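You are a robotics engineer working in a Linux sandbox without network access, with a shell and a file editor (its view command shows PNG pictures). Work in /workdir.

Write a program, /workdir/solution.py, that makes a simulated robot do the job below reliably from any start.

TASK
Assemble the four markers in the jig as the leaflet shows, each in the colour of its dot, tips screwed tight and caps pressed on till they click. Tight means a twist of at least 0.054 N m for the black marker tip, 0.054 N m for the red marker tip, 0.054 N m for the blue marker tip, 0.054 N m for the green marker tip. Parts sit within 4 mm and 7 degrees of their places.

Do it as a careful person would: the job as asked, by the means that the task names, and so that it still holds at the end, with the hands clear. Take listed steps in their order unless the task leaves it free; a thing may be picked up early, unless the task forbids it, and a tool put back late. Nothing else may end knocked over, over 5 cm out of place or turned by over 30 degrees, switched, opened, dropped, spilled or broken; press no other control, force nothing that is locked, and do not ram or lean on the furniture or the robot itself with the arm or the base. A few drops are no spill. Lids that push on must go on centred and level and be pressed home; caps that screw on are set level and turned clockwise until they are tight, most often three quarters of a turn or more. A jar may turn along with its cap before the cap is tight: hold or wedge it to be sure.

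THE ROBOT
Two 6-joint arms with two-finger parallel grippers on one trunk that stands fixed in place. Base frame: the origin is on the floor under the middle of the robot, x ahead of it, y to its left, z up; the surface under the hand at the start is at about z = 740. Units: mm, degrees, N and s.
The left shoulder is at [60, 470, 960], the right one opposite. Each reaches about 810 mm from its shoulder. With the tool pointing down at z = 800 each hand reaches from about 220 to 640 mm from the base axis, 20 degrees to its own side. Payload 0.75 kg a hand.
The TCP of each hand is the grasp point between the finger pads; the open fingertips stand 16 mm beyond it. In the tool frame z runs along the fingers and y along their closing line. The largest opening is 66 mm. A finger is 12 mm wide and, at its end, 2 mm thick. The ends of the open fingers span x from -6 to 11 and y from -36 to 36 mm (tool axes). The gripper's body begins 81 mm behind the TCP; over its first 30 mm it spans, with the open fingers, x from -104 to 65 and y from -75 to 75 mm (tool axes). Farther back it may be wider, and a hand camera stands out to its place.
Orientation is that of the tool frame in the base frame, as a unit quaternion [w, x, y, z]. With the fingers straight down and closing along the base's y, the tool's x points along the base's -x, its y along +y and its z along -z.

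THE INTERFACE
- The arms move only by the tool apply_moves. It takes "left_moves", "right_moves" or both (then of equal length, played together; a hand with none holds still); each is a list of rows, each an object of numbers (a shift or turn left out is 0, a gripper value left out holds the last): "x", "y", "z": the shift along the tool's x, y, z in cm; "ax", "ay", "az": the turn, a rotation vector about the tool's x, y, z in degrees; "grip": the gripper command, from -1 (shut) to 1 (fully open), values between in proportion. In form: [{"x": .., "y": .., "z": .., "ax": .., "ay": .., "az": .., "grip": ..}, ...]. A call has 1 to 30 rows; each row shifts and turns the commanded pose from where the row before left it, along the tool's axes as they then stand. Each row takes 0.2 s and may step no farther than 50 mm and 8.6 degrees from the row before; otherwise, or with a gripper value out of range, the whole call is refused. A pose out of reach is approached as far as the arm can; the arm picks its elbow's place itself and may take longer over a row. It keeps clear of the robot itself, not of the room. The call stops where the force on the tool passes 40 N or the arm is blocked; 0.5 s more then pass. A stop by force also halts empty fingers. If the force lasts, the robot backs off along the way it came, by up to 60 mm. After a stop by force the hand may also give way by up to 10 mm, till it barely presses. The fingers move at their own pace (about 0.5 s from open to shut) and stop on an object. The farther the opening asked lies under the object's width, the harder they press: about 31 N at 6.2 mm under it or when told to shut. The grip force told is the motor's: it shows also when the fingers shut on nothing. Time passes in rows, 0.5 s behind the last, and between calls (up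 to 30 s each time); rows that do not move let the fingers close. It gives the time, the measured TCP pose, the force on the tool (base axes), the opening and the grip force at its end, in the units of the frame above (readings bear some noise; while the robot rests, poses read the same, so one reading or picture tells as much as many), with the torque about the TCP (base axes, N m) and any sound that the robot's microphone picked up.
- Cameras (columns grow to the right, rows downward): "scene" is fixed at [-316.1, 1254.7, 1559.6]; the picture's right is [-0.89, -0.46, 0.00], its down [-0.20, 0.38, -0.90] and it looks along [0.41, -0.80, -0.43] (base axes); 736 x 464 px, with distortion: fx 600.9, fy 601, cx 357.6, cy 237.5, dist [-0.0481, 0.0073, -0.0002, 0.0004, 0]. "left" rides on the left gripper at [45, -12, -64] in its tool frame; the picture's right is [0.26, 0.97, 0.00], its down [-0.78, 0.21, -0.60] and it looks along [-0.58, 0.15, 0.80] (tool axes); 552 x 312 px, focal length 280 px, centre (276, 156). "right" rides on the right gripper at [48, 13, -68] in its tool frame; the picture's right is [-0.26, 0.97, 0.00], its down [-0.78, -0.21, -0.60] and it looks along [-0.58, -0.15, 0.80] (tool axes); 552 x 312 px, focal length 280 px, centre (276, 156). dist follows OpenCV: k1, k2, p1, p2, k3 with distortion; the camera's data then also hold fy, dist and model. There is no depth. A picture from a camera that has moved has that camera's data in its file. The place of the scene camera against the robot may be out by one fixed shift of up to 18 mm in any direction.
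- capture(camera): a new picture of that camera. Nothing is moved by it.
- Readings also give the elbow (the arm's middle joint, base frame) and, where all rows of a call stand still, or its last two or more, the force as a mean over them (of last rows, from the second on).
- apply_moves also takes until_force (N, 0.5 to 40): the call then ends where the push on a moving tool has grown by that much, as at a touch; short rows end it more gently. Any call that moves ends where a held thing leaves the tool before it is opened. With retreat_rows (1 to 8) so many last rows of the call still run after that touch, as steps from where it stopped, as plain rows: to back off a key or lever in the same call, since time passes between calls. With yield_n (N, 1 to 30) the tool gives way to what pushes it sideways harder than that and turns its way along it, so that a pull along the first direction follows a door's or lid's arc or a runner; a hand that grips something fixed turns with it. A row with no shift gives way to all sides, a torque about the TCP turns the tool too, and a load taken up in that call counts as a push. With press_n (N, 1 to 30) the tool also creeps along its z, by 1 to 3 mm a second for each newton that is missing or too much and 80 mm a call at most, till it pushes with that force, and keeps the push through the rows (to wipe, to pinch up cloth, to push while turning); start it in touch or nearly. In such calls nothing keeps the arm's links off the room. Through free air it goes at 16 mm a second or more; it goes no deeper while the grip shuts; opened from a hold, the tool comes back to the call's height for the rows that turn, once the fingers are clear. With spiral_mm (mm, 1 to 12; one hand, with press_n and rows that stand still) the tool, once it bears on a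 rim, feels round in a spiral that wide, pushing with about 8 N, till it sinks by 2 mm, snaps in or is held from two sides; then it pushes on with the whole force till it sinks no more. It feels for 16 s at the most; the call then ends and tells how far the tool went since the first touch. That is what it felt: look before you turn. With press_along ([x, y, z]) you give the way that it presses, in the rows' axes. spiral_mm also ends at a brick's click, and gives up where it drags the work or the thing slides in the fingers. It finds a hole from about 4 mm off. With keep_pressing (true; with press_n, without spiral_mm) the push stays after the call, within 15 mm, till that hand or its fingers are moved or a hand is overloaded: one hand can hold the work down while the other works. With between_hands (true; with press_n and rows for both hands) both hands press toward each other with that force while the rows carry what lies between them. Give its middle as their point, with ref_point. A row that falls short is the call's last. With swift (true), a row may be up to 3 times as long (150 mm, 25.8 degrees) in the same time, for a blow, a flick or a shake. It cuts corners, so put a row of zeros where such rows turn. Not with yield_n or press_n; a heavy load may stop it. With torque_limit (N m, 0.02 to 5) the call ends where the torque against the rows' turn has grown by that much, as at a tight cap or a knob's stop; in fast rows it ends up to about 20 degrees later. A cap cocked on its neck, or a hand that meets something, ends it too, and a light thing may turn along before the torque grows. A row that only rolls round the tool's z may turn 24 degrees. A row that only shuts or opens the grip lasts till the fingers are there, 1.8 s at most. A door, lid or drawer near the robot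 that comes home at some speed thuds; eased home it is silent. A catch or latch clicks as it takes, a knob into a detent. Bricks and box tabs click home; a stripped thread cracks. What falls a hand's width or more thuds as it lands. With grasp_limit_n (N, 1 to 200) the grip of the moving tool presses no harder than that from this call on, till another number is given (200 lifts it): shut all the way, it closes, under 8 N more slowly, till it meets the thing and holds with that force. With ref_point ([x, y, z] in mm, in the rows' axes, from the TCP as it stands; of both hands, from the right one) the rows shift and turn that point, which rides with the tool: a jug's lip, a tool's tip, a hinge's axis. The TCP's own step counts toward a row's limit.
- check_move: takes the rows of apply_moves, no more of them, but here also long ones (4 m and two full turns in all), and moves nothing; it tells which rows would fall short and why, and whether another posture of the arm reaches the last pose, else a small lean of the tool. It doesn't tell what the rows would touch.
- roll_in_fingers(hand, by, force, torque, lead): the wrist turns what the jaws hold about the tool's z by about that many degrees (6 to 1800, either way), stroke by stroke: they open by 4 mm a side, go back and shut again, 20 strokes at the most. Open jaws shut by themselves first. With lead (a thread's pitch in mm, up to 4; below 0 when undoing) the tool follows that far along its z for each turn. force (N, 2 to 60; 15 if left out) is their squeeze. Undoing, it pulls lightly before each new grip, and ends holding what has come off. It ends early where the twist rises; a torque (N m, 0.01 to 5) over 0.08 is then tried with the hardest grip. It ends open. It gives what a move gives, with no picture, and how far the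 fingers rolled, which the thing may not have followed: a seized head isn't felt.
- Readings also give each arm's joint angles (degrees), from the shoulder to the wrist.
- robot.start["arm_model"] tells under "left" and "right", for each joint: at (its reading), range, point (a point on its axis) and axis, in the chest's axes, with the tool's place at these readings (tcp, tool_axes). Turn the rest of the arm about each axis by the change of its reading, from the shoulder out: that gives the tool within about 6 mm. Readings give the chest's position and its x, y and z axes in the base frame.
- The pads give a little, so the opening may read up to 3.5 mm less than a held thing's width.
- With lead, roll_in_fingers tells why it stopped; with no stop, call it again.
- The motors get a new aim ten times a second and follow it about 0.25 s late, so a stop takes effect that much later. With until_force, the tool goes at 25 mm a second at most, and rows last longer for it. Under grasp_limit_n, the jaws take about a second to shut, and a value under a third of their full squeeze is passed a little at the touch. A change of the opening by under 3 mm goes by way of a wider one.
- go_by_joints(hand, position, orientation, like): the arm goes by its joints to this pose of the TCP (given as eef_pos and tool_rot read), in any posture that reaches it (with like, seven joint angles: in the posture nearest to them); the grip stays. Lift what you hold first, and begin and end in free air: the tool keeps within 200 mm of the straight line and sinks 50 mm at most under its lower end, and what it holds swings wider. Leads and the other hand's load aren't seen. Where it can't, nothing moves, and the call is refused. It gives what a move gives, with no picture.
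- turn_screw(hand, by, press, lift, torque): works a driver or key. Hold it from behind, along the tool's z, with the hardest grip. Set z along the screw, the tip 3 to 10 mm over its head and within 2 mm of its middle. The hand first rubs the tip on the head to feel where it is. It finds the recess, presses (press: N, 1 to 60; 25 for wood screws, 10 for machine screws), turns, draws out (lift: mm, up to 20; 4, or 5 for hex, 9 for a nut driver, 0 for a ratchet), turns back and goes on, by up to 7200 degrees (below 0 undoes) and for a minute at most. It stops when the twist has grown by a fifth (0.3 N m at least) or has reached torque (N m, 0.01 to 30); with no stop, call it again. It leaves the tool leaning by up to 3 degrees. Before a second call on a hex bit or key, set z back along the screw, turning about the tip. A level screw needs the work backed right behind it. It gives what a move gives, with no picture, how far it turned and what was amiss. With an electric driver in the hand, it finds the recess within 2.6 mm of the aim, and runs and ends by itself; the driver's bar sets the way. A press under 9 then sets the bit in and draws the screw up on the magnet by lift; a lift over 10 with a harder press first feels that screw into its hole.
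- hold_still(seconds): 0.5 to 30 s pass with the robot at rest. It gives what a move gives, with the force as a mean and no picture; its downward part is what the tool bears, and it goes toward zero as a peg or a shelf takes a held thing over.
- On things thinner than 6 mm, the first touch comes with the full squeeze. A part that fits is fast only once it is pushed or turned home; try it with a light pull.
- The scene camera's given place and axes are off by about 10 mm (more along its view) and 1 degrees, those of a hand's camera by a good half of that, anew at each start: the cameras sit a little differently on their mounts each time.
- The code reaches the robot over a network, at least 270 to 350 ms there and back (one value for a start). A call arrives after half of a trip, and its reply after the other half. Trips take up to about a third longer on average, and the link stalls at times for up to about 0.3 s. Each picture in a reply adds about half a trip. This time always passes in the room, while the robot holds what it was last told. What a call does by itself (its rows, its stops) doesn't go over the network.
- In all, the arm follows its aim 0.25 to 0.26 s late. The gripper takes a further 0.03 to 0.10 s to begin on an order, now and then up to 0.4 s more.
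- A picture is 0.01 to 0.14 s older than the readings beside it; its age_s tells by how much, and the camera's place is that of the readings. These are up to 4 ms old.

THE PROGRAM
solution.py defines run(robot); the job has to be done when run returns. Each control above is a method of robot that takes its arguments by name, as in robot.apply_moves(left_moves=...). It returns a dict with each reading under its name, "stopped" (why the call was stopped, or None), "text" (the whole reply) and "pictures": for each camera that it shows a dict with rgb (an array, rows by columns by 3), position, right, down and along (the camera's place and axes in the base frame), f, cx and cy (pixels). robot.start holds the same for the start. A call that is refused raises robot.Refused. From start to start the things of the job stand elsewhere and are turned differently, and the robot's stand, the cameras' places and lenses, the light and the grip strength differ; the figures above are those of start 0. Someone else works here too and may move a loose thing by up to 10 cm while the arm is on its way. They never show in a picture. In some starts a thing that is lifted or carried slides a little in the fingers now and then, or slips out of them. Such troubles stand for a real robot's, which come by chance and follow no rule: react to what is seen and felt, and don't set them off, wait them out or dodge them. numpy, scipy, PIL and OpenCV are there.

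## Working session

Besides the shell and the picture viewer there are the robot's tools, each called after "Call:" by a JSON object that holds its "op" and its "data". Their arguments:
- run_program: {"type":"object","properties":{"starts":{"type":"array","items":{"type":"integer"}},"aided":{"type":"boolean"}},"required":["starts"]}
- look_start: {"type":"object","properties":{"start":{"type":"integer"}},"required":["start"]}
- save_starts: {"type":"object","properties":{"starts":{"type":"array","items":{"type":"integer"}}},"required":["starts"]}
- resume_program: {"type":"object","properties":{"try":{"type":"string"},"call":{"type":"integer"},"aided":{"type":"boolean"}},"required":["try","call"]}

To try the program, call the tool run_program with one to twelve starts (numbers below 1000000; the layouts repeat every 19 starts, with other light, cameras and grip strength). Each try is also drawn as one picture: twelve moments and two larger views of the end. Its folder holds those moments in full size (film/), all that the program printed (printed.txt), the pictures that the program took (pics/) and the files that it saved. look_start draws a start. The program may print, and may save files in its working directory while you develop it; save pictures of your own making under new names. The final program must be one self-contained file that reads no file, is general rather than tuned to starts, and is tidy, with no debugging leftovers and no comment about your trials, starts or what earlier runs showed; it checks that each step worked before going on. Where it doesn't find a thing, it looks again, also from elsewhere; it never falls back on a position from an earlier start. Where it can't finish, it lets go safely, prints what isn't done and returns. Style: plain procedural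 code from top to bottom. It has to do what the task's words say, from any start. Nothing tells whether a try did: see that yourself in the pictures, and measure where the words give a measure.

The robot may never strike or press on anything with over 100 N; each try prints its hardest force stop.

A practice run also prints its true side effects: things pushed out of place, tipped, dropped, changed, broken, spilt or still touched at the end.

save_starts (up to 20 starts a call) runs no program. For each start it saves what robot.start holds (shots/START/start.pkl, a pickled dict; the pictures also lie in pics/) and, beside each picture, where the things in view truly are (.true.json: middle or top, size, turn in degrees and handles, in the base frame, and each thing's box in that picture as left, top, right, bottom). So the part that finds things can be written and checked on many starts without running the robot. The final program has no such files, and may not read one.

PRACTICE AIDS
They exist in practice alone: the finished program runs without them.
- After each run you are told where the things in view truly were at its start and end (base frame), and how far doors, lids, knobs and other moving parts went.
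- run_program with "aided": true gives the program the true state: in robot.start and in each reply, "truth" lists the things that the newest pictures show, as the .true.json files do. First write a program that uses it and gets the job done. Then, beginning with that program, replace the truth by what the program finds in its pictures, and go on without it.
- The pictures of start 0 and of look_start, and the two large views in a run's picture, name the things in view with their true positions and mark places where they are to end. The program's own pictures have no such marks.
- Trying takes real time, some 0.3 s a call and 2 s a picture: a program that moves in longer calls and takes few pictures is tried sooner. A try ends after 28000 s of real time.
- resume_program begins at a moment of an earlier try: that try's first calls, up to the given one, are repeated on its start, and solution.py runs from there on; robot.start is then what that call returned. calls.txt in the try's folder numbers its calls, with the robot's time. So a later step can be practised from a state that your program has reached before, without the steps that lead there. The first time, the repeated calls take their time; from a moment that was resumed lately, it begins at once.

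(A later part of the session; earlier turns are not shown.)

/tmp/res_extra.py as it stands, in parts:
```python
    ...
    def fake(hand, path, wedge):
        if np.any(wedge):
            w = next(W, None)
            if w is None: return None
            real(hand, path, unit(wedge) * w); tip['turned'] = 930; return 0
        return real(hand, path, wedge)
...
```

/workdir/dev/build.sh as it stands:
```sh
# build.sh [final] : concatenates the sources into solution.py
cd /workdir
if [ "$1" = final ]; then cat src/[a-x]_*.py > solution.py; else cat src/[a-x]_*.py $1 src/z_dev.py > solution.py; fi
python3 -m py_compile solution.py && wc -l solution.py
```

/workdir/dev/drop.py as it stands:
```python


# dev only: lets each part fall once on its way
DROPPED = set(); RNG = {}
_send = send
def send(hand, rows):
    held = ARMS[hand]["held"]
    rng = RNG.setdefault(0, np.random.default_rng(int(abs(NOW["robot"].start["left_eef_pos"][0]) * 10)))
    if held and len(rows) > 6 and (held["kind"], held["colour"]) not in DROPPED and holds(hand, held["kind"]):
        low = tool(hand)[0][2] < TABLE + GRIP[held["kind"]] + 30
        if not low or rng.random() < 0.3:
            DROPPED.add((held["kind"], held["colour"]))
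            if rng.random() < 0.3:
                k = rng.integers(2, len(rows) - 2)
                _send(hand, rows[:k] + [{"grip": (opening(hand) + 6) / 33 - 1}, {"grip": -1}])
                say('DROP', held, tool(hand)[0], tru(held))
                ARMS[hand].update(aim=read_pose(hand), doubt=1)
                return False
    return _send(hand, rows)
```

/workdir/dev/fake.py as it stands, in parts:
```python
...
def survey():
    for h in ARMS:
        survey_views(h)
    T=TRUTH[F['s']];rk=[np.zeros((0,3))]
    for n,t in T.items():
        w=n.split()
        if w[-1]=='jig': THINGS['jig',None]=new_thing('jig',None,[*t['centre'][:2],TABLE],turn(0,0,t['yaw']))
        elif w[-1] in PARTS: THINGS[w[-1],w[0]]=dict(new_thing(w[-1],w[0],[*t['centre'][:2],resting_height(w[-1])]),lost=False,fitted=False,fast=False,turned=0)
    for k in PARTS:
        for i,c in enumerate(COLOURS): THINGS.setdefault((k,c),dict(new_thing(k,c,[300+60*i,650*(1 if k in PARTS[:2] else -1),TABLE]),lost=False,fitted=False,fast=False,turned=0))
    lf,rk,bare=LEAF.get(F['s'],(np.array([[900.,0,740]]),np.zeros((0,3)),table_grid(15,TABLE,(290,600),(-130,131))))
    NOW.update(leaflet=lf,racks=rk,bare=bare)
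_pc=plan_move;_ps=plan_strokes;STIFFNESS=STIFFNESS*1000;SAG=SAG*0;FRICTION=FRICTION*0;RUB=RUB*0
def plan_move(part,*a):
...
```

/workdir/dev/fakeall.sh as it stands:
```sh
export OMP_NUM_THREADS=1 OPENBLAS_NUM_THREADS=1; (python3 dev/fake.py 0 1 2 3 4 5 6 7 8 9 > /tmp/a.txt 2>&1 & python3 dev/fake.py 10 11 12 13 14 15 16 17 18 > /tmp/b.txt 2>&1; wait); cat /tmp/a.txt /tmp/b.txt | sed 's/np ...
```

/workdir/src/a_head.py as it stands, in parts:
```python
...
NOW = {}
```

```bash
cd /workdir && cat src/g_track.py src/h_do.py
```

```text
# ---------------------------------------------------------------- keeping track

def carried(hand):
    """The held part in the base frame, as a list of one or none."""
    held, (p, R) = ARMS[hand]["held"], tool(hand)
    return [dict(held, o=p + R @ held["o"], R=R @ held["R"])] if held else []


def best_fit(views, guesses, others, spread):
    """The best that refining makes of these guesses, from near by and from farther off."""
    return max((refine(views, guess, others, spread, reaches) for guess in guesses
                for reaches in ((3, 1.5, 1, 0.6), (10, 6, 3, 1.5, 1, 0.6))), key=lambda fit: fit[1])


def sight(view, thing):
    """Correct a thing's place from a view; False where it is not about there."""
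    height = 1.5 if thing.get("fitted", True) else 4
    found, quality = best_fit([view], [thing], neighbours(thing) + carried(view["hand"]), [10, 10, height, 0, 0, 5])
    if quality > SEEN:
        thing.update(found)
    return quality > SEEN


def holds(hand, kind):
    return abs(opening(hand) - 2 * RADIUS[kind] + 1.2) < 3


def sight_held(view):
    """Correct how the held part lies in the fingers; False where it does not show there."""
    arm = ARMS[view["hand"]]
    guesses = [dict(arm["held"]) for _ in range(5)]
    for guess, swing in zip(guesses, (0, -12, 12, -28, 28)):
        shift_thing(guess, np.array([0, 0, 0, 0, swing, 0]), PAD)
    found, quality = best_fit([on_the_hand(view)], guesses[:1], [], [3, 1, 8, 1.5, 8, 1])
    if quality < 0.75:
        slid, better = best_fit([on_the_hand(view)], guesses, [], [8, 2, 30, 3, 20, 3])
        if better > quality + 0.08:
            found, quality = slid, better
    if quality > SEEN:
        arm["held"] = found
    return quality > SEEN


def views_around(point):
    """Close views of a point from three sides, by the nearer hand."""
    hand = min(ARMS, key=lambda name: np.linalg.norm(point - ARMS[name]["shoulder"]))
    room, outward, views = obstacles(), heading_of(point - ARMS[hand]["shoulder"]), []
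    park(other_hand(hand))
    set_jaws(hand, 66)
    for side in (-1, 0, 1):
        for swing, tilt, distance in product((100, 70, 45, 25, 10), (0, 15, 30, 45), (190, 230, 280)):
            R = tool_axes(outward + side * swing, tilt)
            p = point - R @ [46 - 0.45 * distance, 0, 0.89 * distance - 66]
            if reachable(hand, p, R) and clearance(room, p, R, 66) > 20:
                travel(hand, p, R)
                views.append(look(hand))
                break
    return views


def unexplained(view, colour):
    """The view without the ink of this colour that the known things account for."""
    bodies = [body for thing in THINGS.values() if not thing.get("lost") for body in bodies_of(thing)]
    rows, columns = np.nonzero((view["like"][colour] * view["free"])[::2, ::2] > 0.2)
    paint, owner = paints_seen(view, bodies, 2 * np.c_[columns, rows])
    same = np.array([body["colour"] == colour for body in bodies])[owner]
    known = np.zeros_like(view["free"])
    known[2 * rows, 2 * columns] = (paint == INK) & same | (paint == DARK) & (colour == "black")
    rest = view["like"][colour] * (1 - cv2.dilate(known, np.ones((5, 5))))
    return dict(view, like={**view["like"], colour: rest})


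def likely_poses(views, part, spots, step):
    """Poses in which a part may stand or lie over these spots of the table, the likeliest first."""
    kind, colour = part["kind"], part["colour"]
    views, poses = [unexplained(view, colour) for view in views], []
    for bearing, lean, height in [(0, 0, 0), (0, 180, LENGTH[kind])] + [(b, 90, RADIUS[kind]) for b in range(0, 360, step)]:
        R = part_axes(bearing, lean)
        feet = np.vstack([spots + UP * (height + floor) for floor in (0, RACK_FLOOR, RACK_TOP - 1)])
        poses += [(rating, new_thing(kind, colour, foot, R)) for rating, foot in best_places(views, kind, colour, feet, R[:, 2], 2)]
    return [pose for rating, pose in sorted(poses, key=lambda entry: -entry[0]) if rating > 0.05]


def inspect(part, guess):
    """Look closely for a part at and around a guess; True where it is found there."""
    for _ in range(2):
        centre = middle_of(guess)
        views = views_around(centre)
        if not views:
            return False
        spots = centre * [1, 1, 0] + table_grid(3, TABLE, (-150, 150), (-150, 150))
        guess, quality = max((best_fit(views, [pose], neighbours(pose), [20, 20, 20, 30, 30, 30])
                              for pose in [guess] + likely_poses(views, part, spots, 15)[:8]), key=lambda fit: fit[1])
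        if quality < SEEN:
            return False
        if np.linalg.norm(middle_of(guess) - centre) < 30:
            break
    follow_jig(views, [THINGS["jig", None]])
    upright = angle_between(guess["R"][:, 2], UP) < 8
    part.update(o=guess["o"], R=np.eye(3) if upright else guess["R"], lost=False)
    part["fitted"] = upright and in_place(part)
    return True


def in_place(part):
    miss = part["o"] - seat_of(part)["o"]
    return np.hypot(*miss[:2]) < 16 and abs(miss[2] - 2) < 6


def follow_jig(views, guesses):
    """Move the jig, and what is in it, to where these views show it."""
    jig = THINGS["jig", None]
    found, quality = best_fit(views, guesses, neighbours(jig), [20, 20, 0, 0, 0, 10])
    if quality > SEEN:
        for part in (part for colour in COLOURS for part in marker(colour)):
            part["o"] = found["o"] + found["R"] @ jig["R"].T @ (part["o"] - jig["o"])
        jig.update(found)


def look_around():
    """Look over the table again with the free hands."""
    views = [view for hand in ARMS if not ARMS[hand]["held"] for view in survey_views(hand)]
    follow_jig(views, [THINGS["jig", None], find_jig(views) or THINGS["jig", None]])
    if len(views) == 2 * len(SURVEY_POSES):
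        NOW.update(racks=find_racks(views), bare=find_bare_table(views))
    return views


def find_again(part):
    """Look for a part where it was last, then all over the table."""
    if inspect(part, part):
        return True
    guesses = likely_poses(look_around(), part, table_grid(4, TABLE), 30)
    guesses = [part] * part.get("fitted", False) + guesses
    for _ in range(4):
        if guesses and inspect(part, guesses[0]):
            return True
        guesses = [guess for guess in guesses if np.linalg.norm(middle_of(guess) - middle_of(guesses[0])) > 60]
    return False


# ---------------------------------------------------------------- handling

def approach(hand, part, R):
    """Bring the open fingers round a part by sight; False where it is gone or out of their reach."""
    park(other_hand(hand))
    set_jaws(hand, jaw_width(part["kind"]))
    if not travel(hand, within_reach(hand, grip_place(part, R) - HOVER * R[:, 2], R), R):
        return False
    for steps in ([(HOVER - 10, 4), (0, 2)], [(0, 1.2)]):
        part["lost"] = not sight(look(hand), part)
        for back, tolerance in steps:
            if part["lost"] or not settle(hand, within_reach(hand, grip_place(part, R) - back * R[:, 2], R), R, PAD, tolerance):
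                draw_back(hand)
                return False
    return True


def pick(hand, part, R):
    """Take a part with the tool turned so and lift it; False where that came to nothing."""
    kind = part["kind"]
    if not approach(hand, part, R):
        return False
    set_jaws(hand, 0)
    part["lost"] = True
    if not holds(hand, kind):
        let_go(hand, kind)
        return False
    p, R = tool(hand)
    axis = part["R"][:, 2] @ R
    swing = np.degrees(np.arctan2(axis[0], axis[2]))
    ARMS[hand]["held"] = new_thing(kind, part["colour"], (part["o"] - p) @ R * [1, 0, 1], turn(0, swing, 0))
    glide(hand, p + 35 * UP, R, 8)
    return True


def holding_pose(hand, R, goal):
    """The tool pose that has the held part in the goal's pose, turned from R as far as the arm can."""
    held = ARMS[hand]["held"]
    axis, wanted = R @ held["R"][:, 2], goal["R"][:, 2]
    for angle in np.linspace(angle_between(axis, wanted), 0, 6):
        axes = turn(*unit(np.cross(axis, wanted)) * angle) @ R
        if reachable(hand, goal["o"] - axes @ held["o"], axes):
            break
    return goal["o"] - axes @ held["o"], axes


def still_held(hand, part):
    """Feel and see that the part is in the fingers; if it fell, note where."""
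    if not holds(hand, part["kind"]):
        part.update(o=middle_of(carried(hand)[0]) * [1, 1, 0] + TABLE * UP, R=np.eye(3))
        let_go(hand, part["kind"])
        return False
    return sight_held(look(hand))


def let_go(hand, kind):
    ARMS[hand]["held"] = None
    set_jaws(hand, jaw_width(kind))
    draw_back(hand)


def set_down(hand, part, R, goal):
    """Put the held part on the table."""
    p, R = holding_pose(hand, R, goal)
    for _ in range(3):
        if not holds(hand, part["kind"]) or travel(hand, p + 30 * UP, R):
            break
    seen = still_held(hand, part)
    if ARMS[hand]["held"]:
        p, R = holding_pose(hand, R, goal)
        settle(hand, p + 5 * UP, R, PAD, 3)
        glide(hand, p - 2 * UP, R, 3, free=False)
        part.update(o=np.r_[carried(hand)[0]["o"][:2], goal["o"][2]], R=goal["R"], lost=not seen)
        let_go(hand, part["kind"])


def put_aside(hand):
    """Get rid of the held part gently, wherever there is room."""
    held = ARMS[hand]["held"]
    part, room = THINGS[held["kind"], held["colour"]], obstacles()
    pitch = np.degrees(np.arctan2(-held["R"][0, 2], -held["R"][2, 2]))
    for rest in sum(rests_for(part), []):
        _, R = best_stance(hand, room, rest, pitch)
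        if R is not None:
            return set_down(hand, part, R, rest)
    p, R = tool(hand)
    glide(hand, p - UP * (points_of(carried(hand)[0])[:, 2].min() - TABLE - RACK_TOP), R, 5, free=False)
    let_go(hand, part["kind"])


def viewpoint(hand, p, R, mouth):
    """A place near p from which the camera sees the mouth past the fingers and the held part."""
    view, held, room = dict(ARMS[hand]["view"], opening=opening(hand)), ARMS[hand]["held"], obstacles()
    place_camera(view)
    view = on_the_hand(view)
    rings = mouth + [(19 * np.cos(a), 19 * np.sin(a), z) for a in np.arange(8) * np.pi / 4 for z in (0, -25)]
    places = p + np.vstack([table_grid(10, z, (-150, 151), (-150, 151)) for z in (0, 25, 50)])
    pixels = project(view, (rings - places[:, None]) @ R).reshape(-1, 2)
    seen = (sample(view["free"], pixels) > 0.9) & (paints_seen(view, [held], pixels)[0] == AIR)
    for place in places[np.argsort(np.linalg.norm(places - p, axis=1) - 400 * seen.reshape(-1, 16).mean(axis=1))]:
        if reachable(hand, place, R) and clearance(room, place, R, opening(hand), held) > 15:
            return place
    return p


def base_of(part):
    """What a part goes into or onto."""
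    if part["kind"] == "barrel":
        return THINGS["jig", None]
    return THINGS["tip" if part["kind"] == "cap" else "barrel", part["colour"]]


def at_mouth(part):
    """The part as it stands when it is about to enter its base."""
    base = seat_of(part) if part["kind"] == "barrel" else base_of(part)
    foot = np.r_[base["o"][:2], THINGS["jig", None]["o"][2] + MOUTH[part["kind"]]]
    return new_thing(part["kind"], part["colour"], foot)


def next_aim(misses):
    """Where beside the seen mouth the true one most likely is, after these touches have missed it."""
    spots = table_grid(0.5, 0, (-4, 4.1), (-4, 4.1))
    near = [np.exp(-0.3 * ((spots - place)[:, :2] ** 2).sum(axis=1)) for place in (np.zeros(3), *misses)]
    return spots[np.argmax(near[0] * np.prod(1 - 0.85 * np.array(near[1:]), axis=0))]


def enter(hand, part, R, misses):
    """Line the held part up over its base by sight and lead it in; False where it did not enter."""
    p, R = holding_pose(hand, R, at_mouth(part))
    arrived = travel(hand, viewpoint(hand, p + 22 * UP, R, at_mouth(part)["o"]), R)
    if not still_held(hand, part) or not arrived:
        return False
    if not sight(ARMS[hand]["view"], base_of(part)):
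        look_around()
        park(other_hand(hand))
        return False
    p, R = holding_pose(hand, R, at_mouth(part))
    for _ in range(3):
        glide(hand, p + 14 * UP, R, 10)
        if not still_held(hand, part):
            return False
        p, R = holding_pose(hand, R, at_mouth(part))
        aim = p + next_aim(misses)
        if settle(hand, aim + 5 * UP, R, ARMS[hand]["held"]["o"], 0.8) and holds(hand, part["kind"]):
            glide(hand, aim - 9 * UP, R, 3, free=False)
            misses.append(carried(hand)[0]["o"] - at_mouth(part)["o"])
            if misses[-1][2] < -4.5:
                return True
    glide(hand, p + 14 * UP, R, 10)
    return False


def press(hand):
    """Push the gripped cap down, harder each time; True once it clicks."""
    for share in (0.3, 0.45, 0.6):
        if "snap" not in NOW["heard"]:
            q, force = joints(hand), -UP * share * NOW["reading"][hand + "_grip_force"]
            if command(hand, [aim_for(hand, q, 0, force * s) for s in (0.3, 0.6, 0.8, 1, 1)]):
                command(hand, [aim_for(hand, joints(hand), 0, force * s) for s in (0.4, 0)])
    return "snap" in NOW["heard"]


def insert(hand, part, R):
    """Put the held part into or onto its marker."""
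    kind, misses = part["kind"], []
    if not any(ARMS[hand]["held"] and enter(hand, part, R, misses) for _ in range(4)):
        return
    NOW["heard"] = ""
    p, R = holding_pose(hand, R, at_mouth(part))
    glide(hand, p - (MOUTH[kind] - RELEASE[kind]) * UP, R, 4, free=False)
    fast = press(hand) if kind == "cap" else kind != "tip"
    let_go(hand, kind)
    part.update(at_mouth(part), fitted=True, turned=0)
    part["o"][2] += SEAT[kind] - MOUTH[kind] + THREAD_RISE * (kind == "tip")
    part["lost"] = not (sight(look(hand), part) and in_place(part))
    part["fast"] = fast


def press_home(cap):
    """Take hold of a cap that sits on its tip and press it on."""
    _, hand, R, _ = plan_carry(cap, cap)
    if hand and approach(hand, cap, R):
        NOW["heard"] = ""
        set_jaws(hand, 0)
        cap["fast"] = holds(hand, "cap") and press(hand)
        let_go(hand, "cap")


def circle(hand, tip, tilt, first, last):
    """The joints' path on which the fingers go round a tip from one heading to another."""
    headings = np.linspace(first, last, max(3, int(abs(last - first) / (8 if tilt else 20))) + 2)
    return [joints_for(hand, *stroke_pose(tip, heading, tilt)) for heading in headings]


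def twist(hand):
    """The torque (N m) against a clockwise turn, as the last joint feels it, less its friction."""
    axis = read_pose(hand)[1][:, 2]
    return NOW["reading"][hand + "_moment"] @ axis / axis[2] - np.radians(FRICTION[5]) * STIFFNESS[5]


def stroke(hand, path, wedge):
    """Grip the tip, turn it along the path while bearing on it and let go; the twist that this
    took, or None where the fingers lost it."""
    set_jaws(hand, 0)
    force, felt = wedge - 0.3 * NOW["reading"][hand + "_grip_force"] * UP, None
    aims = [aim_for(hand, path[0], 0, force * s) for s in (0.4, 0.8, 1)]
    aims += [aim_for(hand, q, 3 * step, force) for q, step in zip(path[1:], np.diff(path, axis=0))]
    if holds(hand, "tip") and command(hand, aims):
        felt = twist(hand)
        command(hand, [aim_for(hand, path[-1], 0, force * s) for s in (0.5, 0)])
    set_jaws(hand, 34)
    return felt


def thread_gap(view, tip):
    """How far a tip is seen to stand over its barrel."""
    barrel, tip = (best_fit([view], [part], neighbours(part), [10, 10, 5, 0, 0, 0])[0] for part in (base_of(tip), tip))
    return np.clip(tip["o"][2] - barrel["o"][2] - LENGTH["barrel"], 0, THREAD_RISE)


def screw(tip):
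    """Run a tip down its thread in long strokes and tighten it in short ones. For those, a push
    to the side wedges the barrel, so that it turns along only under more twist than is asked."""
    hand, tilt, headings = plan_strokes(tip)
    if not hand or not approach(hand, tip, tool_axes(headings[0], tilt)):
        return
    outward, heading, twists = tip["o"] - ARMS[hand]["shoulder"], headings[0], []
    while not tip["lost"]:
        to_go = THREAD_TURN + 30 - tip["turned"]
        sweep = min(max(to_go, 40), headings[0] - headings[-1])
        first = np.clip(heading_of(outward) + sweep / 2, headings[-1] + sweep, headings[0])
        if not (follow(hand, circle(hand, tip, tilt, heading, first)) and settle(hand, *stroke_pose(tip, first, tilt))):
            break
        heading = first - sweep
        felt = stroke(hand, circle(hand, tip, tilt, first, heading), WEDGE * (to_go < 1) * unit(np.cross(UP, outward)))
        if felt is None:
            break
        twists += [felt] if to_go < 1 else []
        tip["o"] = tip["o"] - UP * THREAD_RISE * np.clip(THREAD_TURN - tip["turned"], 0, sweep) / THREAD_TURN
        tip["turned"] += sweep
        tip["lost"] = not sight(look(hand), tip)
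        if len(twists) > 2 and np.mean(twists[-3:]) > 1.3 * TIGHT or len(twists) > 7:
            gap = thread_gap(ARMS[hand]["view"], tip)
            tip.update(fast=gap < 0.6 * THREAD_RISE, turned=THREAD_TURN * (1 - gap / THREAD_RISE))
            break
    draw_back(hand)


def finished(part):
    return part.get("fitted") and not part["lost"] and (part.get("fast") or part["kind"] in ("barrel", "core"))


def advance(part):
    """Take the next step that a part needs, whatever has become of it."""
    if part["lost"]:
        find_again(part)
    elif part["fitted"] and part["kind"] == "tip":
        screw(part)
    elif part["fitted"]:
        press_home(part)
    else:
        hand, take, put, goal = plan_move(part)
        if not hand or not pick(hand, part, take):
            return
        if goal.get("fitted"):
            insert(hand, part, put)
        else:
            set_down(hand, part, put, goal)
        if ARMS[hand]["held"]:
            put_aside(hand)


def fetch_early(part):
    """Bring a part to the front if the markers will stand in the way of taking it."""
    markers = [seat_of(THINGS[kind, colour]) for kind in PARTS[:PARTS.index(part["kind"]) + 1] for colour in COLOURS]
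    for rest in rests_for(part)[0][:1]:
        cost, hand, take, put = plan_carry(part, rest)
        if cost + 8 < plan_carry(part, rest, markers)[0] and pick(hand, part, take):
            set_down(hand, part, put, rest)


def remoteness(colour):
    return min(np.linalg.norm(seat_of(THINGS["barrel", colour])["o"] - arm["shoulder"]) for arm in ARMS.values())


def assemble():
    """Follow the leaflet: all barrels, then the cores, the tips and the caps."""
    colours = sorted(COLOURS, key=remoteness, reverse=True)
    for kind in PARTS:
        for colour in colours:
            for _ in range(12):
                if not finished(THINGS[kind, colour]):
                    advance(THINGS[kind, colour])
        colours = [colour for colour in colours if finished(THINGS[kind, colour])]


def run(robot):
    wake(robot)
    try:
        if any(survey() for _ in range(3)):
            for key in product(PARTS, COLOURS):
                if not THINGS[key]["lost"] or find_again(THINGS[key]):
                    fetch_early(THINGS[key])
            assemble()
        else:
            print("The jig is nowhere to be seen.")
    except (robot.Refused, ValueError) as trouble:
        print("Stopped early:", trouble)
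        for hand, arm in ARMS.items():
            arm.update(aim=read_pose(hand), doubt=1)
            if arm["held"]:
                put_aside(hand)
            let_go(hand, "cap")
    for hand in ARMS:
        park(hand)
    for kind, colour in product(PARTS, COLOURS):
        if not finished(THINGS.get((kind, colour), {})):
            print(f"Not done: the {colour} marker's {kind}.")
```

```bash
cd /workdir && cat src/z_dev.py; cat dev/s.py; cat dev/ed.py; cat dev/res.py
```

```text
# ================================================================ development log (not in the final file)
import pickle, sys, copy, traceback, time, types
LOG = []; OUT = []; TR = {}; DEV = dict(n=0, rel={})
def fmt(x):
    if isinstance(x, dict): return f"{x.get('colour')}-{x['kind']}" if 'kind' in x else 'view'
    if isinstance(x, np.ndarray):
        if x.shape == (3, 3): return f"<h{np.degrees(np.arctan2(-x[0,1], x[1,1])):.0f} t{angle_between(-x[:,2], UP):.0f}>"
        return '[' + ' '.join(f'{v:.1f}' for v in x.ravel()[:8]) + ']'
    if isinstance(x, (tuple, list)): return '(' + ' '.join(fmt(v) for v in (x if len(x) < 6 else [x[0], x[-1]])) + ')'
    return f'{x:.3g}' if isinstance(x, float) else str(x)
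def say(*a):
    OUT.append(f"{DEV['n']:4d} {NOW['reading']['clock']:6.1f} " + ' '.join(fmt(x) for x in a))
def tru(thing):
    t = TR.get((thing['kind'], thing['colour']))
    return f"T{'' if t['n'] == DEV['n'] else '(old)'} {[int(v) for v in t['centre'][:2]]} z{t['foot_top_z'][0]:.0f} y{t['yaw']:.0f} t{t['tilt']:.0f}" if t else ''
def wrap_robot(robot):
    def call(name):
        def f(**kw):
            r = getattr(robot, name)(**kw); DEV['n'] += 1
            for th in r.get('truth', []):
                n = th['name'].split(); TR[n[-1], n[0] if len(n) > 2 else None] = dict(th, n=DEV['n'])
            LOG.append((name, DEV['n'], {k: v for k, v in r.items() if k != 'pictures'}))
            odd = {k: v for k, v in r.items() if k not in robot.start and 'joints allow' not in k and 'mean force' not in k and k not in ('truth', 'taken', 'stops so far') and 'stopped in' not in k}
            if r.get('stopped') or odd: say('!!', r.get('stopped'), str(odd)[:200])
            return r
        return f
    return types.SimpleNamespace(start=robot.start, Refused=robot.Refused, **{n: call(n) for n in ('apply_moves', 'capture', 'hold_still', 'check_move')})
def trace(name, before=None, after=None):
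    if name not in globals(): return
    f = globals()[name]
    def g(*a, **k):
        s = before(*a, **k) if before else None
        r = f(*a, **k)
        if after: after(r, s, *a, **k)
        return r
    globals()[name] = g
def state():
    return copy.deepcopy(({h: {k: v for k, v in a.items() if k != 'view'} for h, a in ARMS.items()}, THINGS, {k: v for k, v in NOW.items() if k != 'robot'}))
def slim(v): return {k: x for k, x in v.items() if k not in ('rgb', 'light', 'like', 'free', 'room')}
def after_look(r, s, hand): r['n'] = DEV['n']; LOG.append(('view', DEV['n'], slim(r), copy.deepcopy(THINGS), copy.deepcopy(ARMS[hand]['held'])))
def after_fit(r, s, views, guesses, others, spread):
    LOG.append(('fit', DEV['n'], [slim(v) for v in views], copy.deepcopy(guesses[0]), copy.deepcopy(others), spread, (), copy.deepcopy(r))); DEV['q'] = r[1]
def after_sight(r, s, view, thing, *a, **k):
    rel = ''; c = thing['colour']
    b, t = TR.get(('barrel', c)), TR.get(('tip', c))
    if thing['kind'] == 'tip' and thing.get('fitted') and b and t and b['n'] == t['n'] == DEV['n']:
        d = b['yaw'] - t['yaw']; d0, last, turned = DEV['rel'].get(c, (d, 0, 0)) if thing['turned'] else (d, 0, 0)
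        last += (d - d0 - last + 30) % 360 - 30; DEV['rel'][c] = d0, last, thing['turned']
        rel = f"rel {last:.0f}/{thing['turned']:.0f} barrel y{b['yaw']:.0f} z{b['foot_top_z'][0]:.0f}"
    say('  sight', thing, bool(r), f"q{DEV['q']:.2f}", thing['o'], 'd', thing['o'] - s, tru(thing), rel)
def pitch(h): return np.degrees(np.arctan2(h['R'][0, 2], -h['R'][2, 2]))
def after_held(r, s, view):
    h = ARMS[view['hand']]['held']; say('  held', h, bool(r), f"q{DEV['q']:.2f}", h['o'], 'd', h['o'] - s['o'], f'dpitch {pitch(h) - pitch(s):.1f}', 'mid', point_on(carried(view['hand'])[0], LENGTH[h['kind']] / 2), tru(h))
def after_follow(r, s, hand, path, free=True, *a, **k): LOG.append(('follow', DEV['n'], hand, s, np.array(path), joints(hand), free, r))
def after_settle(r, s, hand, p, R, point=PAD, tol=1.0):
    a, b = tool(hand); say('  settle', r, DEV['n'] - s, a + b @ point - p - R @ point)
def after_glide(r, s, hand, p, R, pace=15, free=True):
    if not free: say('  touch', tool(hand)[0] - p, 'F', np.array(NOW['reading'][hand + '_ft_force']))
def after_command(r, s, hand, aims, *a, **k): LOG.append(('command', DEV['n'], hand, aims[-1], joints(hand)))
def after_stroke(r, s, hand, path, push, *a):
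    C = [x for x in LOG if x[0] == 'command' and x[1] > s]
    if len(C) < 2: return say('  stroke missed')
    c = C[1]; rd = [x for x in LOG if x[0] == 'apply_moves' and x[1] == c[1]][0][2]
    LOG.append(('stroke', DEV['n'], hand, np.array(path), push, rd, c, r))
    (a, A), (b, B) = true_pose(hand, c[4]), true_pose(hand, path[-1])
    say('  stroke', r is not None, 'wedge', float(np.linalg.norm(push)), 'felt', r and float(r), 'twist', float(np.dot(rd[hand + '_moment'], A[:, 2]) / A[2, 2]), 'F', np.array(rd[hand + '_ft_force']), 'off', a - b, 'w', rd[hand + '_grip_width'], rd[hand + '_grip_force'])
trace('look', None, after_look); trace('best_fit', None, after_fit)
trace('sight', lambda v, t, *a, **k: t['o'].copy(), after_sight)
trace('sight_held', lambda v: dict(ARMS[v['hand']]['held']), after_held)
trace('follow', lambda h, *a, **k: joints(h), after_follow)
trace('settle', lambda *a, **k: DEV['n'], after_settle); trace('glide', None, after_glide); trace('command', None, after_command)
trace('stroke', lambda *a, **k: DEV['n'], after_stroke)
for _n in ('plan_move', 'plan_strokes', 'pick', 'find_again', 'enter', 'press'):
    trace(_n, None, lambda r, s, *a, _n=_n, **k: say(' ' + _n, *a, '->', r))
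trace('inspect', lambda p, g: g['o'].copy(), lambda r, s, p, g: say(' inspect', p, s, '->', r, 'mid', middle_of(p), 'axis', p['R'][:, 2], p.get('fitted'), tru(p)))
for _n in ('insert', 'set_down', 'put_aside', 'look_around', 'press_home', 'screw'):
    trace(_n, lambda *a, _n=_n, **k: say(' ' + _n, *a))
trace('advance', lambda part: (say('ADVANCE', part), LOG.append(('state', DEV['n'], state()))))
trace('survey', None, lambda r, s: LOG.append(('state', DEV['n'], state())))
_run = run
def run(robot):
    LOG.append(('start', 0, {k: v for k, v in robot.start.items() if k != 'pictures'})); t0 = time.process_time()
    try:
        _run(wrap_robot(robot))
    except BaseException:
        OUT.append(traceback.format_exc()); print(OUT[-1].splitlines()[-1])
    finally:
        OUT.append(f'cpu {time.process_time() - t0:.0f}')
        LOG.append(('state', DEV['n'], state()))
        open('out.txt', 'w').write('\n'.join(OUT) + '\n'); pickle.dump(LOG, open('log.pkl', 'wb'))
# compact summary of a batch
import sys,glob,re,os,numpy as np
for d in sorted(sum([glob.glob(f'/workdir/runs/{p}*') for p in sys.argv[1].split(',')],[])):
    if not os.path.exists(d+'/out.txt'): print(d,open(d+'/printed.txt').read()[-300:]);continue
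    L=open(d+'/out.txt').read().splitlines();rel={};q=[]
    for l in L:
        m=re.search(r'sight (\w+)-tip.* rel (-?\d+)/',l)
        if m: rel[m[1]]=m[2]
        m=re.search(r'(sight|held) (\S+) True q([\d.]+)',l)
        if m: q.append((float(m[3]),m[1]+' '+m[2]+'@'+l.split()[0]))
    S=[int(m[1]) for l in L if (m:=re.search(r'settle True (\d+)',l))]
    n=lambda s:sum(s in l for l in L);last=[l for l in L if re.match(r' *\d+ +\d+\.\d ',l)][-1].split()[:2]
    print(os.path.basename(d),'calls/t',*last,L[-1],'adv',n('ADVANCE'),'snaps',n('-> True') and sum(' press ' in l and 'True' in l for l in L),'rel',*rel.values(),'misses',n('touch')-n(' set_down')-2*sum(' enter' in l and 'True' in l for l in L),f'settle {np.mean(S):.1f}','minq',*sorted(q)[0],open(d+'/printed.txt').read().strip()[-150:])
    def big(l):
        m=re.search(r' d \[(.*?)\]',l);return m and np.abs(np.array(m[1].split(),float)).max()>(4 if 'held' in l else 5)
    odd=[l for l in L if (' False' in l and 'inspect' not in l) or 'inspect' in l or ('!!' in l and 'snap' not in l) or 'put_aside' in l or 'missed' in l or 'Error' in l or 'DROP' in l or big(l)]
    for l in odd[:int(sys.argv[2]) if len(sys.argv)>2 else 6]: print('     ',re.sub(' +',' ',l)[:170])
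def sub(f,a,b,new):
    f='/workdir/src/'+f+'.py';s=open(f).read();i=s.index(a);j=s.index(b,i+1) if b else len(s);open(f,'w').write(s[:i]+new+s[j:])
def rep(f,a,b):
    f='/workdir/src/'+f+'.py';s=open(f).read();assert s.count(a)==1,(f,a,s.count(a));open(f,'w').write(s.replace(a,b))
# python3 dev/res.py RUN CALL [file with def go()] : builds solution.py that resumes from the state logged at that call
import sys,pickle,base64,zlib,os
run,n=sys.argv[1],int(sys.argv[2])
L=pickle.load(open(f'/workdir/runs/{run}/log.pkl','rb'));S=[x for x in L if x[0]=='state' and x[1]<=n][-1]
extra=open(sys.argv[3]).read() if len(sys.argv)>3 else 'def go(): assemble()\n'
open('/tmp/res_extra.py','w').write(f'''
{extra}
def run(robot):
    import base64, zlib, pickle
    arms, things, now = pickle.loads(zlib.decompress(base64.b64decode({base64.b64encode(zlib.compress(pickle.dumps(S[2])))!r})))
    for h in ARMS: ARMS[h].update(dict(doubt=.25), **arms[h])
    THINGS.update(things); NOW.update(now, robot=robot, reading=robot.start)
    go()
''')
os.system('cd /workdir && sh dev/build.sh /tmp/res_extra.py');print('resume',run,'call',S[1])
```

```bash
cd /workdir && python3 - <<'E'
s=open('dev/fake.py').read()
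s=s.replace("    NOW.update(leaflet=lf,racks=rk,bare=bare)\n","    NOW.update(leaflet=lf,racks=rk,bare=bare);return True\n")
open('dev/fake.py','w').write(s)
s=open('dev/res.py').read()
s=s.replace("dict(doubt=.25)","dict(doubt=.25, rounds=1)")
open('dev/res.py','w').write(s)
E
python3 dev/fake.py 3 && sh dev/build.sh dev/drop.py
```

```text
3 cpu 10 t 1098 calls 446 pics 144 (np.float64(13.8), ('tip', 'red')) EARLY-cap-black l20 l5 *l0 r5 l0 l25 l10 *l0 r5 l0 r10 [r10:150] r25 [l0:310] r0 [r0:310] *r5 l0 [l0:310] r15 r25 r0 l0 0 []
1546 solution.py
```

Call:
{"op": "run_program", "data": {"starts": [57,58,59,60,62,63], "aided": true}}

```text
start 57: the program ran to its end; ended at 1790 s after 855 calls; force stops 0; side effects: none; picture: runs/025_start57/film.png
truly, at the start (base frame, mm): marker jig middle [450.0, -90.0, 761.0], turned -90.0 degrees; black band barrel middle [356.0, -70.0, 779.0], turned 86.0 degrees; black ink core middle [484.0, 281.0, 789.0], turned -86.0 degrees; red band barrel middle [382.0, 86.0, 779.0], turned 1.0 degrees; red ink core middle [492.0, 178.0, 789.0], turned -86.0 degrees; blue band barrel middle [279.0, 263.0, 779.0], turned 127.0 degrees; blue ink core middle [480.0, 333.0, 789.0], turned -86.0 degrees; green band barrel middle [264.0, -3.0, 779.0], turned 76.0 degrees; green ink core middle [488.0, 229.0, 789.0], turned -86.0 degrees; black marker tip middle [565.0, -388.0, 766.0], turned 168.0 degrees; black marker cap middle [692.0, -356.0, 760.0], turned 82.0 degrees; red marker tip middle [473.0, -611.0, 766.0], turned -5.0 degrees; red marker cap middle [281.0, -102.0, 760.0], turned 175.0 degrees; blue marker tip middle [358.0, -489.0, 766.0], turned -109.0 degrees; blue marker cap middle [619.0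, -388.0, 760.0], turned -121.0 degrees; green marker tip middle [544.0, -294.0, 766.0], turned 41.0 degrees
truly, at the end (base frame, mm): marker jig middle [450.0, -90.0, 761.0], turned -90.0 degrees; black band barrel middle [450.0, 23.0, 795.0], turned -61.0 degrees; red band barrel middle [450.0, -52.0, 795.0], turned -157.0 degrees; blue band barrel middle [450.0, -128.0, 795.0], turned -45.0 degrees; green band barrel middle [450.0, -203.0, 795.0], turned -101.0 degrees; black marker tip middle [450.0, 23.0, 860.0], turned -144.0 degrees; black marker cap middle [450.0, 23.0, 875.0], turned -10.0 degrees; red marker tip middle [450.0, -52.0, 860.0], turned 93.0 degrees; red marker cap middle [450.0, -52.0, 875.0], turned -80.0 degrees; blue marker tip middle [450.0, -128.0, 860.0], turned -26.0 degrees; blue marker cap middle [450.0, -128.0, 875.0], turned -91.0 degrees; green marker tip middle [450.0, -203.0, 860.0], turned 89.0 degrees; green marker cap middle [450.0, -170.0, 776.0], turned 152.0 degrees; tip rack middle [450.0, -395.0, 749.0], turned -90.0 degrees; barrel rack middle [456.0, 253.0, 749.0], turned -86.0 degrees
Not done: the green marker's cap.

start 58: the program ran to its end; ended at 1700 s after 798 calls; force stops 0; side effects: none; picture: runs/025_start58/film.png
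truly, at the start (base frame, mm): marker jig middle [450.0, 60.0, 761.0], turned -90.0 degrees; black band barrel middle [313.0, 74.0, 779.0], turned -101.0 degrees; black ink core middle [500.0, 403.0, 789.0], turned -92.0 degrees; red band barrel middle [573.0, 210.0, 779.0], turned -141.0 degrees; red ink core middle [496.0, 299.0, 789.0], turned -92.0 degrees; blue band barrel middle [380.0, 567.0, 779.0], turned 114.0 degrees; blue ink core middle [502.0, 455.0, 789.0], turned -92.0 degrees; green band barrel middle [297.0, 364.0, 779.0], turned -132.0 degrees; green ink core middle [498.0, 351.0, 789.0], turned -92.0 degrees; black marker tip middle [570.0, -435.0, 766.0], turned -149.0 degrees; black marker cap middle [362.0, -231.0, 760.0], turned 99.0 degrees; red marker tip middle [374.0, -26.0, 766.0], turned 52.0 degrees; red marker cap middle [501.0, -411.0, 760.0], turned -131.0 degrees; blue marker tip middle [347.0, -123.0, 766.0], turned 39.0 degrees; blue marker cap middle [585.0, -349.0, 760.0], turned -34.0 degrees; green marker tip middle [319.0, 27.0, 766.0], turned 69.0 degrees
truly, at the end (base frame, mm): marker jig middle [450.0, 60.0, 761.0], turned -90.0 degrees; black band barrel middle [450.0, 173.0, 795.0], turned 139.0 degrees; red band barrel middle [450.0, 97.0, 795.0], turned -62.0 degrees; blue band barrel middle [450.0, 23.0, 795.0], turned -64.0 degrees; green band barrel middle [450.0, -53.0, 795.0], turned 178.0 degrees; black marker tip middle [450.0, 173.0, 860.0], turned -12.0 degrees; black marker cap middle [450.0, 173.0, 875.0], turned 144.0 degrees; red marker tip middle [450.0, 97.0, 860.0], turned -50.0 degrees; red marker cap middle [450.0, 97.0, 875.0], turned -57.0 degrees; blue marker tip middle [450.0, 23.0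, 860.0], turned 96.0 degrees; blue marker cap middle [450.0, 23.0, 875.0], turned -121.0 degrees; green marker cap middle [285.0, -198.0, 760.0], turned -100.0 degrees; barrel rack middle [464.0, 379.0, 749.0], turned -93.0 degrees; tip rack middle [450.0, -245.0, 749.0], turned -90.0 degrees
Not done: the green marker's core.
Not done: the green marker's tip.
Not done: the green marker's cap.

start 59: the program ran to its end; ended at 2927 s after 1297 calls; force stops 0; side effects: set blue tip on the floor; picture: runs/025_start59/film.png
truly, at the start (base frame, mm): marker jig middle [443.0, 121.0, 761.0], turned 12.0 degrees; black band barrel middle [644.0, 319.0, 779.0], turned -119.0 degrees; black ink core middle [450.0, 359.0, 789.0], turned -88.0 degrees; red band barrel middle [655.0, 179.0, 779.0], turned -6.0 degrees; red ink core middle [453.0, 256.0, 789.0], turned -88.0 degrees; blue band barrel middle [649.0, 479.0, 779.0], turned 54.0 degrees; blue ink core middle [448.0, 411.0, 789.0], turned -88.0 degrees; green band barrel middle [544.0, 322.0, 779.0], turned -136.0 degrees; green ink core middle [452.0, 308.0, 789.0], turned -88.0 degrees; black marker tip middle [587.0, -421.0, 766.0], turned 28.0 degrees; black marker cap middle [607.0, -30.0, 760.0], turned -56.0 degrees; red marker tip middle [713.0, -304.0, 766.0], turned -172.0 degrees; red marker cap middle [344.0, -125.0, 760.0], turned 161.0 degrees; blue marker tip middle [332.0, -288.0, 766.0], turned -146.0 degrees; blue marker cap middle [469.0, 12.0, 760.0], turned -36.0 degrees; green marker tip middle [625.0, -243.0, 766.0], turned -151.0 degrees
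truly, at the end (base frame, mm): marker jig middle [443.0, 121.0, 761.0], turned 12.0 degrees; black band barrel middle [333.0, 97.0, 795.0], turned 25.0 degrees; red band barrel middle [406.0, 113.0, 795.0], turned -168.0 degrees; blue band barrel middle [480.0, 129.0, 795.0], turned 9.0 degrees; blue ink core middle [480.0, 129.0, 803.0], turned 176.0 degrees; green band barrel middle [553.0, 144.0, 795.0], turned 47.0 degrees; black marker tip middle [333.0, 97.0, 860.0], turned 128.0 degrees; black marker cap middle [634.0, -22.0, 752.0], turned -71.0 degrees; red marker tip middle [406.0, 113.0, 860.0], turned -93.0 degrees; red marker cap middle [406.0, 113.0, 875.0], turned -119.0 degrees; blue marker cap middle [469.0, 12.0, 760.0], turned -36.0 degrees; green marker tip middle [553.0, 144.0, 860.0], turned 84.0 degrees; green marker cap middle [553.0, 144.0, 875.0], turned 40.0 degrees; barrel rack middle [417.0, 333.0, 749.0], turned -87.0 degrees; tip rack middle [500.0, -244.0, 749.0], turned -90.0 degrees
Not done: the blue marker's tip.
Not done: the black marker's cap.
Not done: the blue marker's cap.

start 60: the program ran to its end; ended at 1624 s after 785 calls; force stops 0; side effects: none; picture: runs/025_start60/film.png
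truly, at the start (base frame, mm): marker jig middle [450.0, 10.0, 761.0], turned -90.0 degrees; black band barrel middle [591.0, 342.0, 779.0], turned 47.0 degrees; black ink core middle [433.0, 349.0, 789.0], turned -94.0 degrees; red band barrel middle [476.0, 374.0, 779.0], turned -110.0 degrees; red ink core middle [427.0, 245.0, 789.0], turned -94.0 degrees; blue band barrel middle [348.0, 178.0, 779.0], turned 29.0 degrees; blue ink core middle [436.0, 401.0, 789.0], turned -94.0 degrees; green band barrel middle [581.0, 281.0, 779.0], turned -43.0 degrees; green ink core middle [430.0, 297.0, 789.0], turned -94.0 degrees; black marker tip middle [551.0, -379.0, 766.0], turned 30.0 degrees; black marker cap middle [536.0, 37.0, 760.0], turned 141.0 degrees; red marker tip middle [283.0, -275.0, 766.0], turned 48.0 degrees; red marker cap middle [509.0, -425.0, 760.0], turned -19.0 degrees; blue marker tip middle [300.0, -326.0, 766.0], turned 117.0 degrees; blue marker cap middle [286.0, -216.0, 760.0], turned -20.0 degrees; green marker tip middle [350.0, -170.0, 766.0], turned 40.0 degrees
truly, at the end (base frame, mm): marker jig middle [450.0, 10.0, 761.0], turned -90.0 degrees; black band barrel middle [449.0, 122.0, 795.0], turned -119.0 degrees; red band barrel middle [450.0, 47.0, 795.0], turned 82.0 degrees; blue band barrel middle [450.0, -28.0, 795.0], turned -113.0 degrees; green band barrel middle [450.0, -103.0, 795.0], turned 127.0 degrees; black marker tip middle [449.0, 122.0, 860.0], turned 137.0 degrees; black marker cap middle [449.0, 122.0, 875.0], turned 142.0 degrees; red marker tip middle [450.0, 47.0, 860.0], turned -85.0 degrees; red marker cap middle [450.0, 47.0, 875.0], turned 72.0 degrees; blue marker tip middle [450.0, -28.0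, 860.0], turned 9.0 degrees; blue marker cap middle [450.0, -28.0, 875.0], turned -21.0 degrees; green marker tip middle [450.0, -103.0, 860.0], turned 72.0 degrees; green marker cap middle [450.0, -103.0, 875.0], turned 60.0 degrees; barrel rack middle [406.0, 324.0, 749.0], turned -92.0 degrees; tip rack middle [450.0, -295.0, 749.0], turned -90.0 degrees

start 62: the program ran to its end; ended at 1603 s after 780 calls; force stops 0; side effects: none; picture: runs/025_start62/film.png
truly, at the start (base frame, mm): marker jig middle [500.0, 10.0, 761.0], turned -90.0 degrees; black band barrel middle [571.0, 270.0, 779.0], turned -170.0 degrees; black ink core middle [409.0, 260.0, 789.0], turned -93.0 degrees; red band barrel middle [556.0, 496.0, 779.0], turned 16.0 degrees; red ink core middle [403.0, 156.0, 789.0], turned -93.0 degrees; blue band barrel middle [588.0, 378.0, 779.0], turned -158.0 degrees; blue ink core middle [412.0, 312.0, 789.0], turned -93.0 degrees; green band barrel middle [556.0, 451.0, 779.0], turned 79.0 degrees; green ink core middle [406.0, 208.0, 789.0], turned -93.0 degrees; black marker tip middle [683.0, -333.0, 766.0], turned -72.0 degrees; black marker cap middle [380.0, -183.0, 760.0], turned 20.0 degrees; red marker tip middle [401.0, -234.0, 766.0], turned -146.0 degrees; red marker cap middle [378.0, -111.0, 760.0], turned 126.0 degrees; blue marker tip middle [645.0, -417.0, 766.0], turned -82.0 degrees; blue marker cap middle [618.0, -101.0, 760.0], turned -36.0 degrees; green marker tip middle [416.0, 18.0, 766.0], turned -63.0 degrees
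truly, at the end (base frame, mm): marker jig middle [500.0, 10.0, 761.0], turned -90.0 degrees; black band barrel middle [500.0, 122.0, 795.0], turned 39.0 degrees; red band barrel middle [500.0, 48.0, 795.0], turned 103.0 degrees; blue band barrel middle [500.0, -28.0, 795.0], turned 35.0 degrees; green band barrel middle [500.0, -103.0, 795.0], turned -126.0 degrees; black marker tip middle [500.0, 122.0, 860.0], turned 45.0 degrees; black marker cap middle [500.0, 122.0, 875.0], turned 49.0 degrees; red marker tip middle [500.0, 48.0, 860.0], turned 0.0 degrees; red marker cap middle [500.0, 48.0, 875.0], turned 142.0 degrees; blue marker tip middle [500.0, -28.0, 860.0], turned -2.0 degrees; blue marker cap middle [500.0, -28.0, 875.0], turned -23.0 degrees; green marker tip middle [500.0, -103.0, 860.0], turned -27.0 degrees; green marker cap middle [500.0, -103.0, 875.0], turned 0.0 degrees; barrel rack middle [374.0, 238.0, 749.0], turned -93.0 degrees; tip rack middle [500.0, -295.0, 749.0], turned -90.0 degrees

start 63: the program ran to its end; ended at 1343 s after 631 calls; force stops 0; side effects: none; picture: runs/025_start63/film.png
truly, at the start (base frame, mm): marker jig middle [450.0, -40.0, 761.0], turned -90.0 degrees; black band barrel middle [434.0, 383.0, 779.0], turned -56.0 degrees; black ink core middle [566.0, 299.0, 789.0], turned -92.0 degrees; red band barrel middle [411.0, 164.0, 779.0], turned -76.0 degrees; red ink core middle [562.0, 195.0, 789.0], turned -92.0 degrees; blue band barrel middle [333.0, 262.0, 779.0], turned 22.0 degrees; blue ink core middle [568.0, 351.0, 789.0], turned -92.0 degrees; green band barrel middle [562.0, -67.0, 779.0], turned 75.0 degrees; green ink core middle [564.0, 247.0, 789.0], turned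 -92.0 degrees; black marker tip middle [545.0, -248.0, 766.0], turned -172.0 degrees; black marker cap middle [709.0, -297.0, 760.0], turned -91.0 degrees; red marker tip middle [337.0, -536.0, 766.0], turned -21.0 degrees; red marker cap middle [348.0, -236.0, 760.0], turned -94.0 degrees; blue marker tip middle [309.0, -373.0, 766.0], turned -73.0 degrees; blue marker cap middle [542.0, -14.0, 760.0], turned 11.0 degrees; green marker tip middle [324.0, -67.0, 766.0], turned -116.0 degrees
truly, at the end (base frame, mm): marker jig middle [450.0, -40.0, 761.0], turned -90.0 degrees; black band barrel middle [450.0, 72.0, 795.0], turned -87.0 degrees; black ink core middle [450.0, 72.0, 803.0], turned -108.0 degrees; red band barrel middle [450.0, -2.0, 795.0], turned 121.0 degrees; blue band barrel middle [450.0, -78.0, 795.0], turned -169.0 degrees; green band barrel middle [450.0, -153.0, 795.0], turned -68.0 degrees; black marker tip middle [429.0, -169.0, 765.0], turned -150.0 degrees; black marker cap middle [709.0, -297.0, 760.0], turned -91.0 degrees; red marker tip middle [450.0, -2.0, 860.0], turned 40.0 degrees; red marker cap middle [450.0, -2.0, 875.0], turned -80.0 degrees; blue marker tip middle [450.0, -78.0, 860.0], turned -9.0 degrees; blue marker cap middle [450.0, -78.0, 875.0], turned -50.0 degrees; green marker tip middle [450.0, -153.0, 860.0], turned 0.0 degrees; tip rack middle [450.0, -345.0, 749.0], turned -90.0 degrees; barrel rack middle [534.0, 275.0, 749.0], turned -92.0 degrees
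Not done: the black marker's tip.
Not done: the black marker's cap.
```

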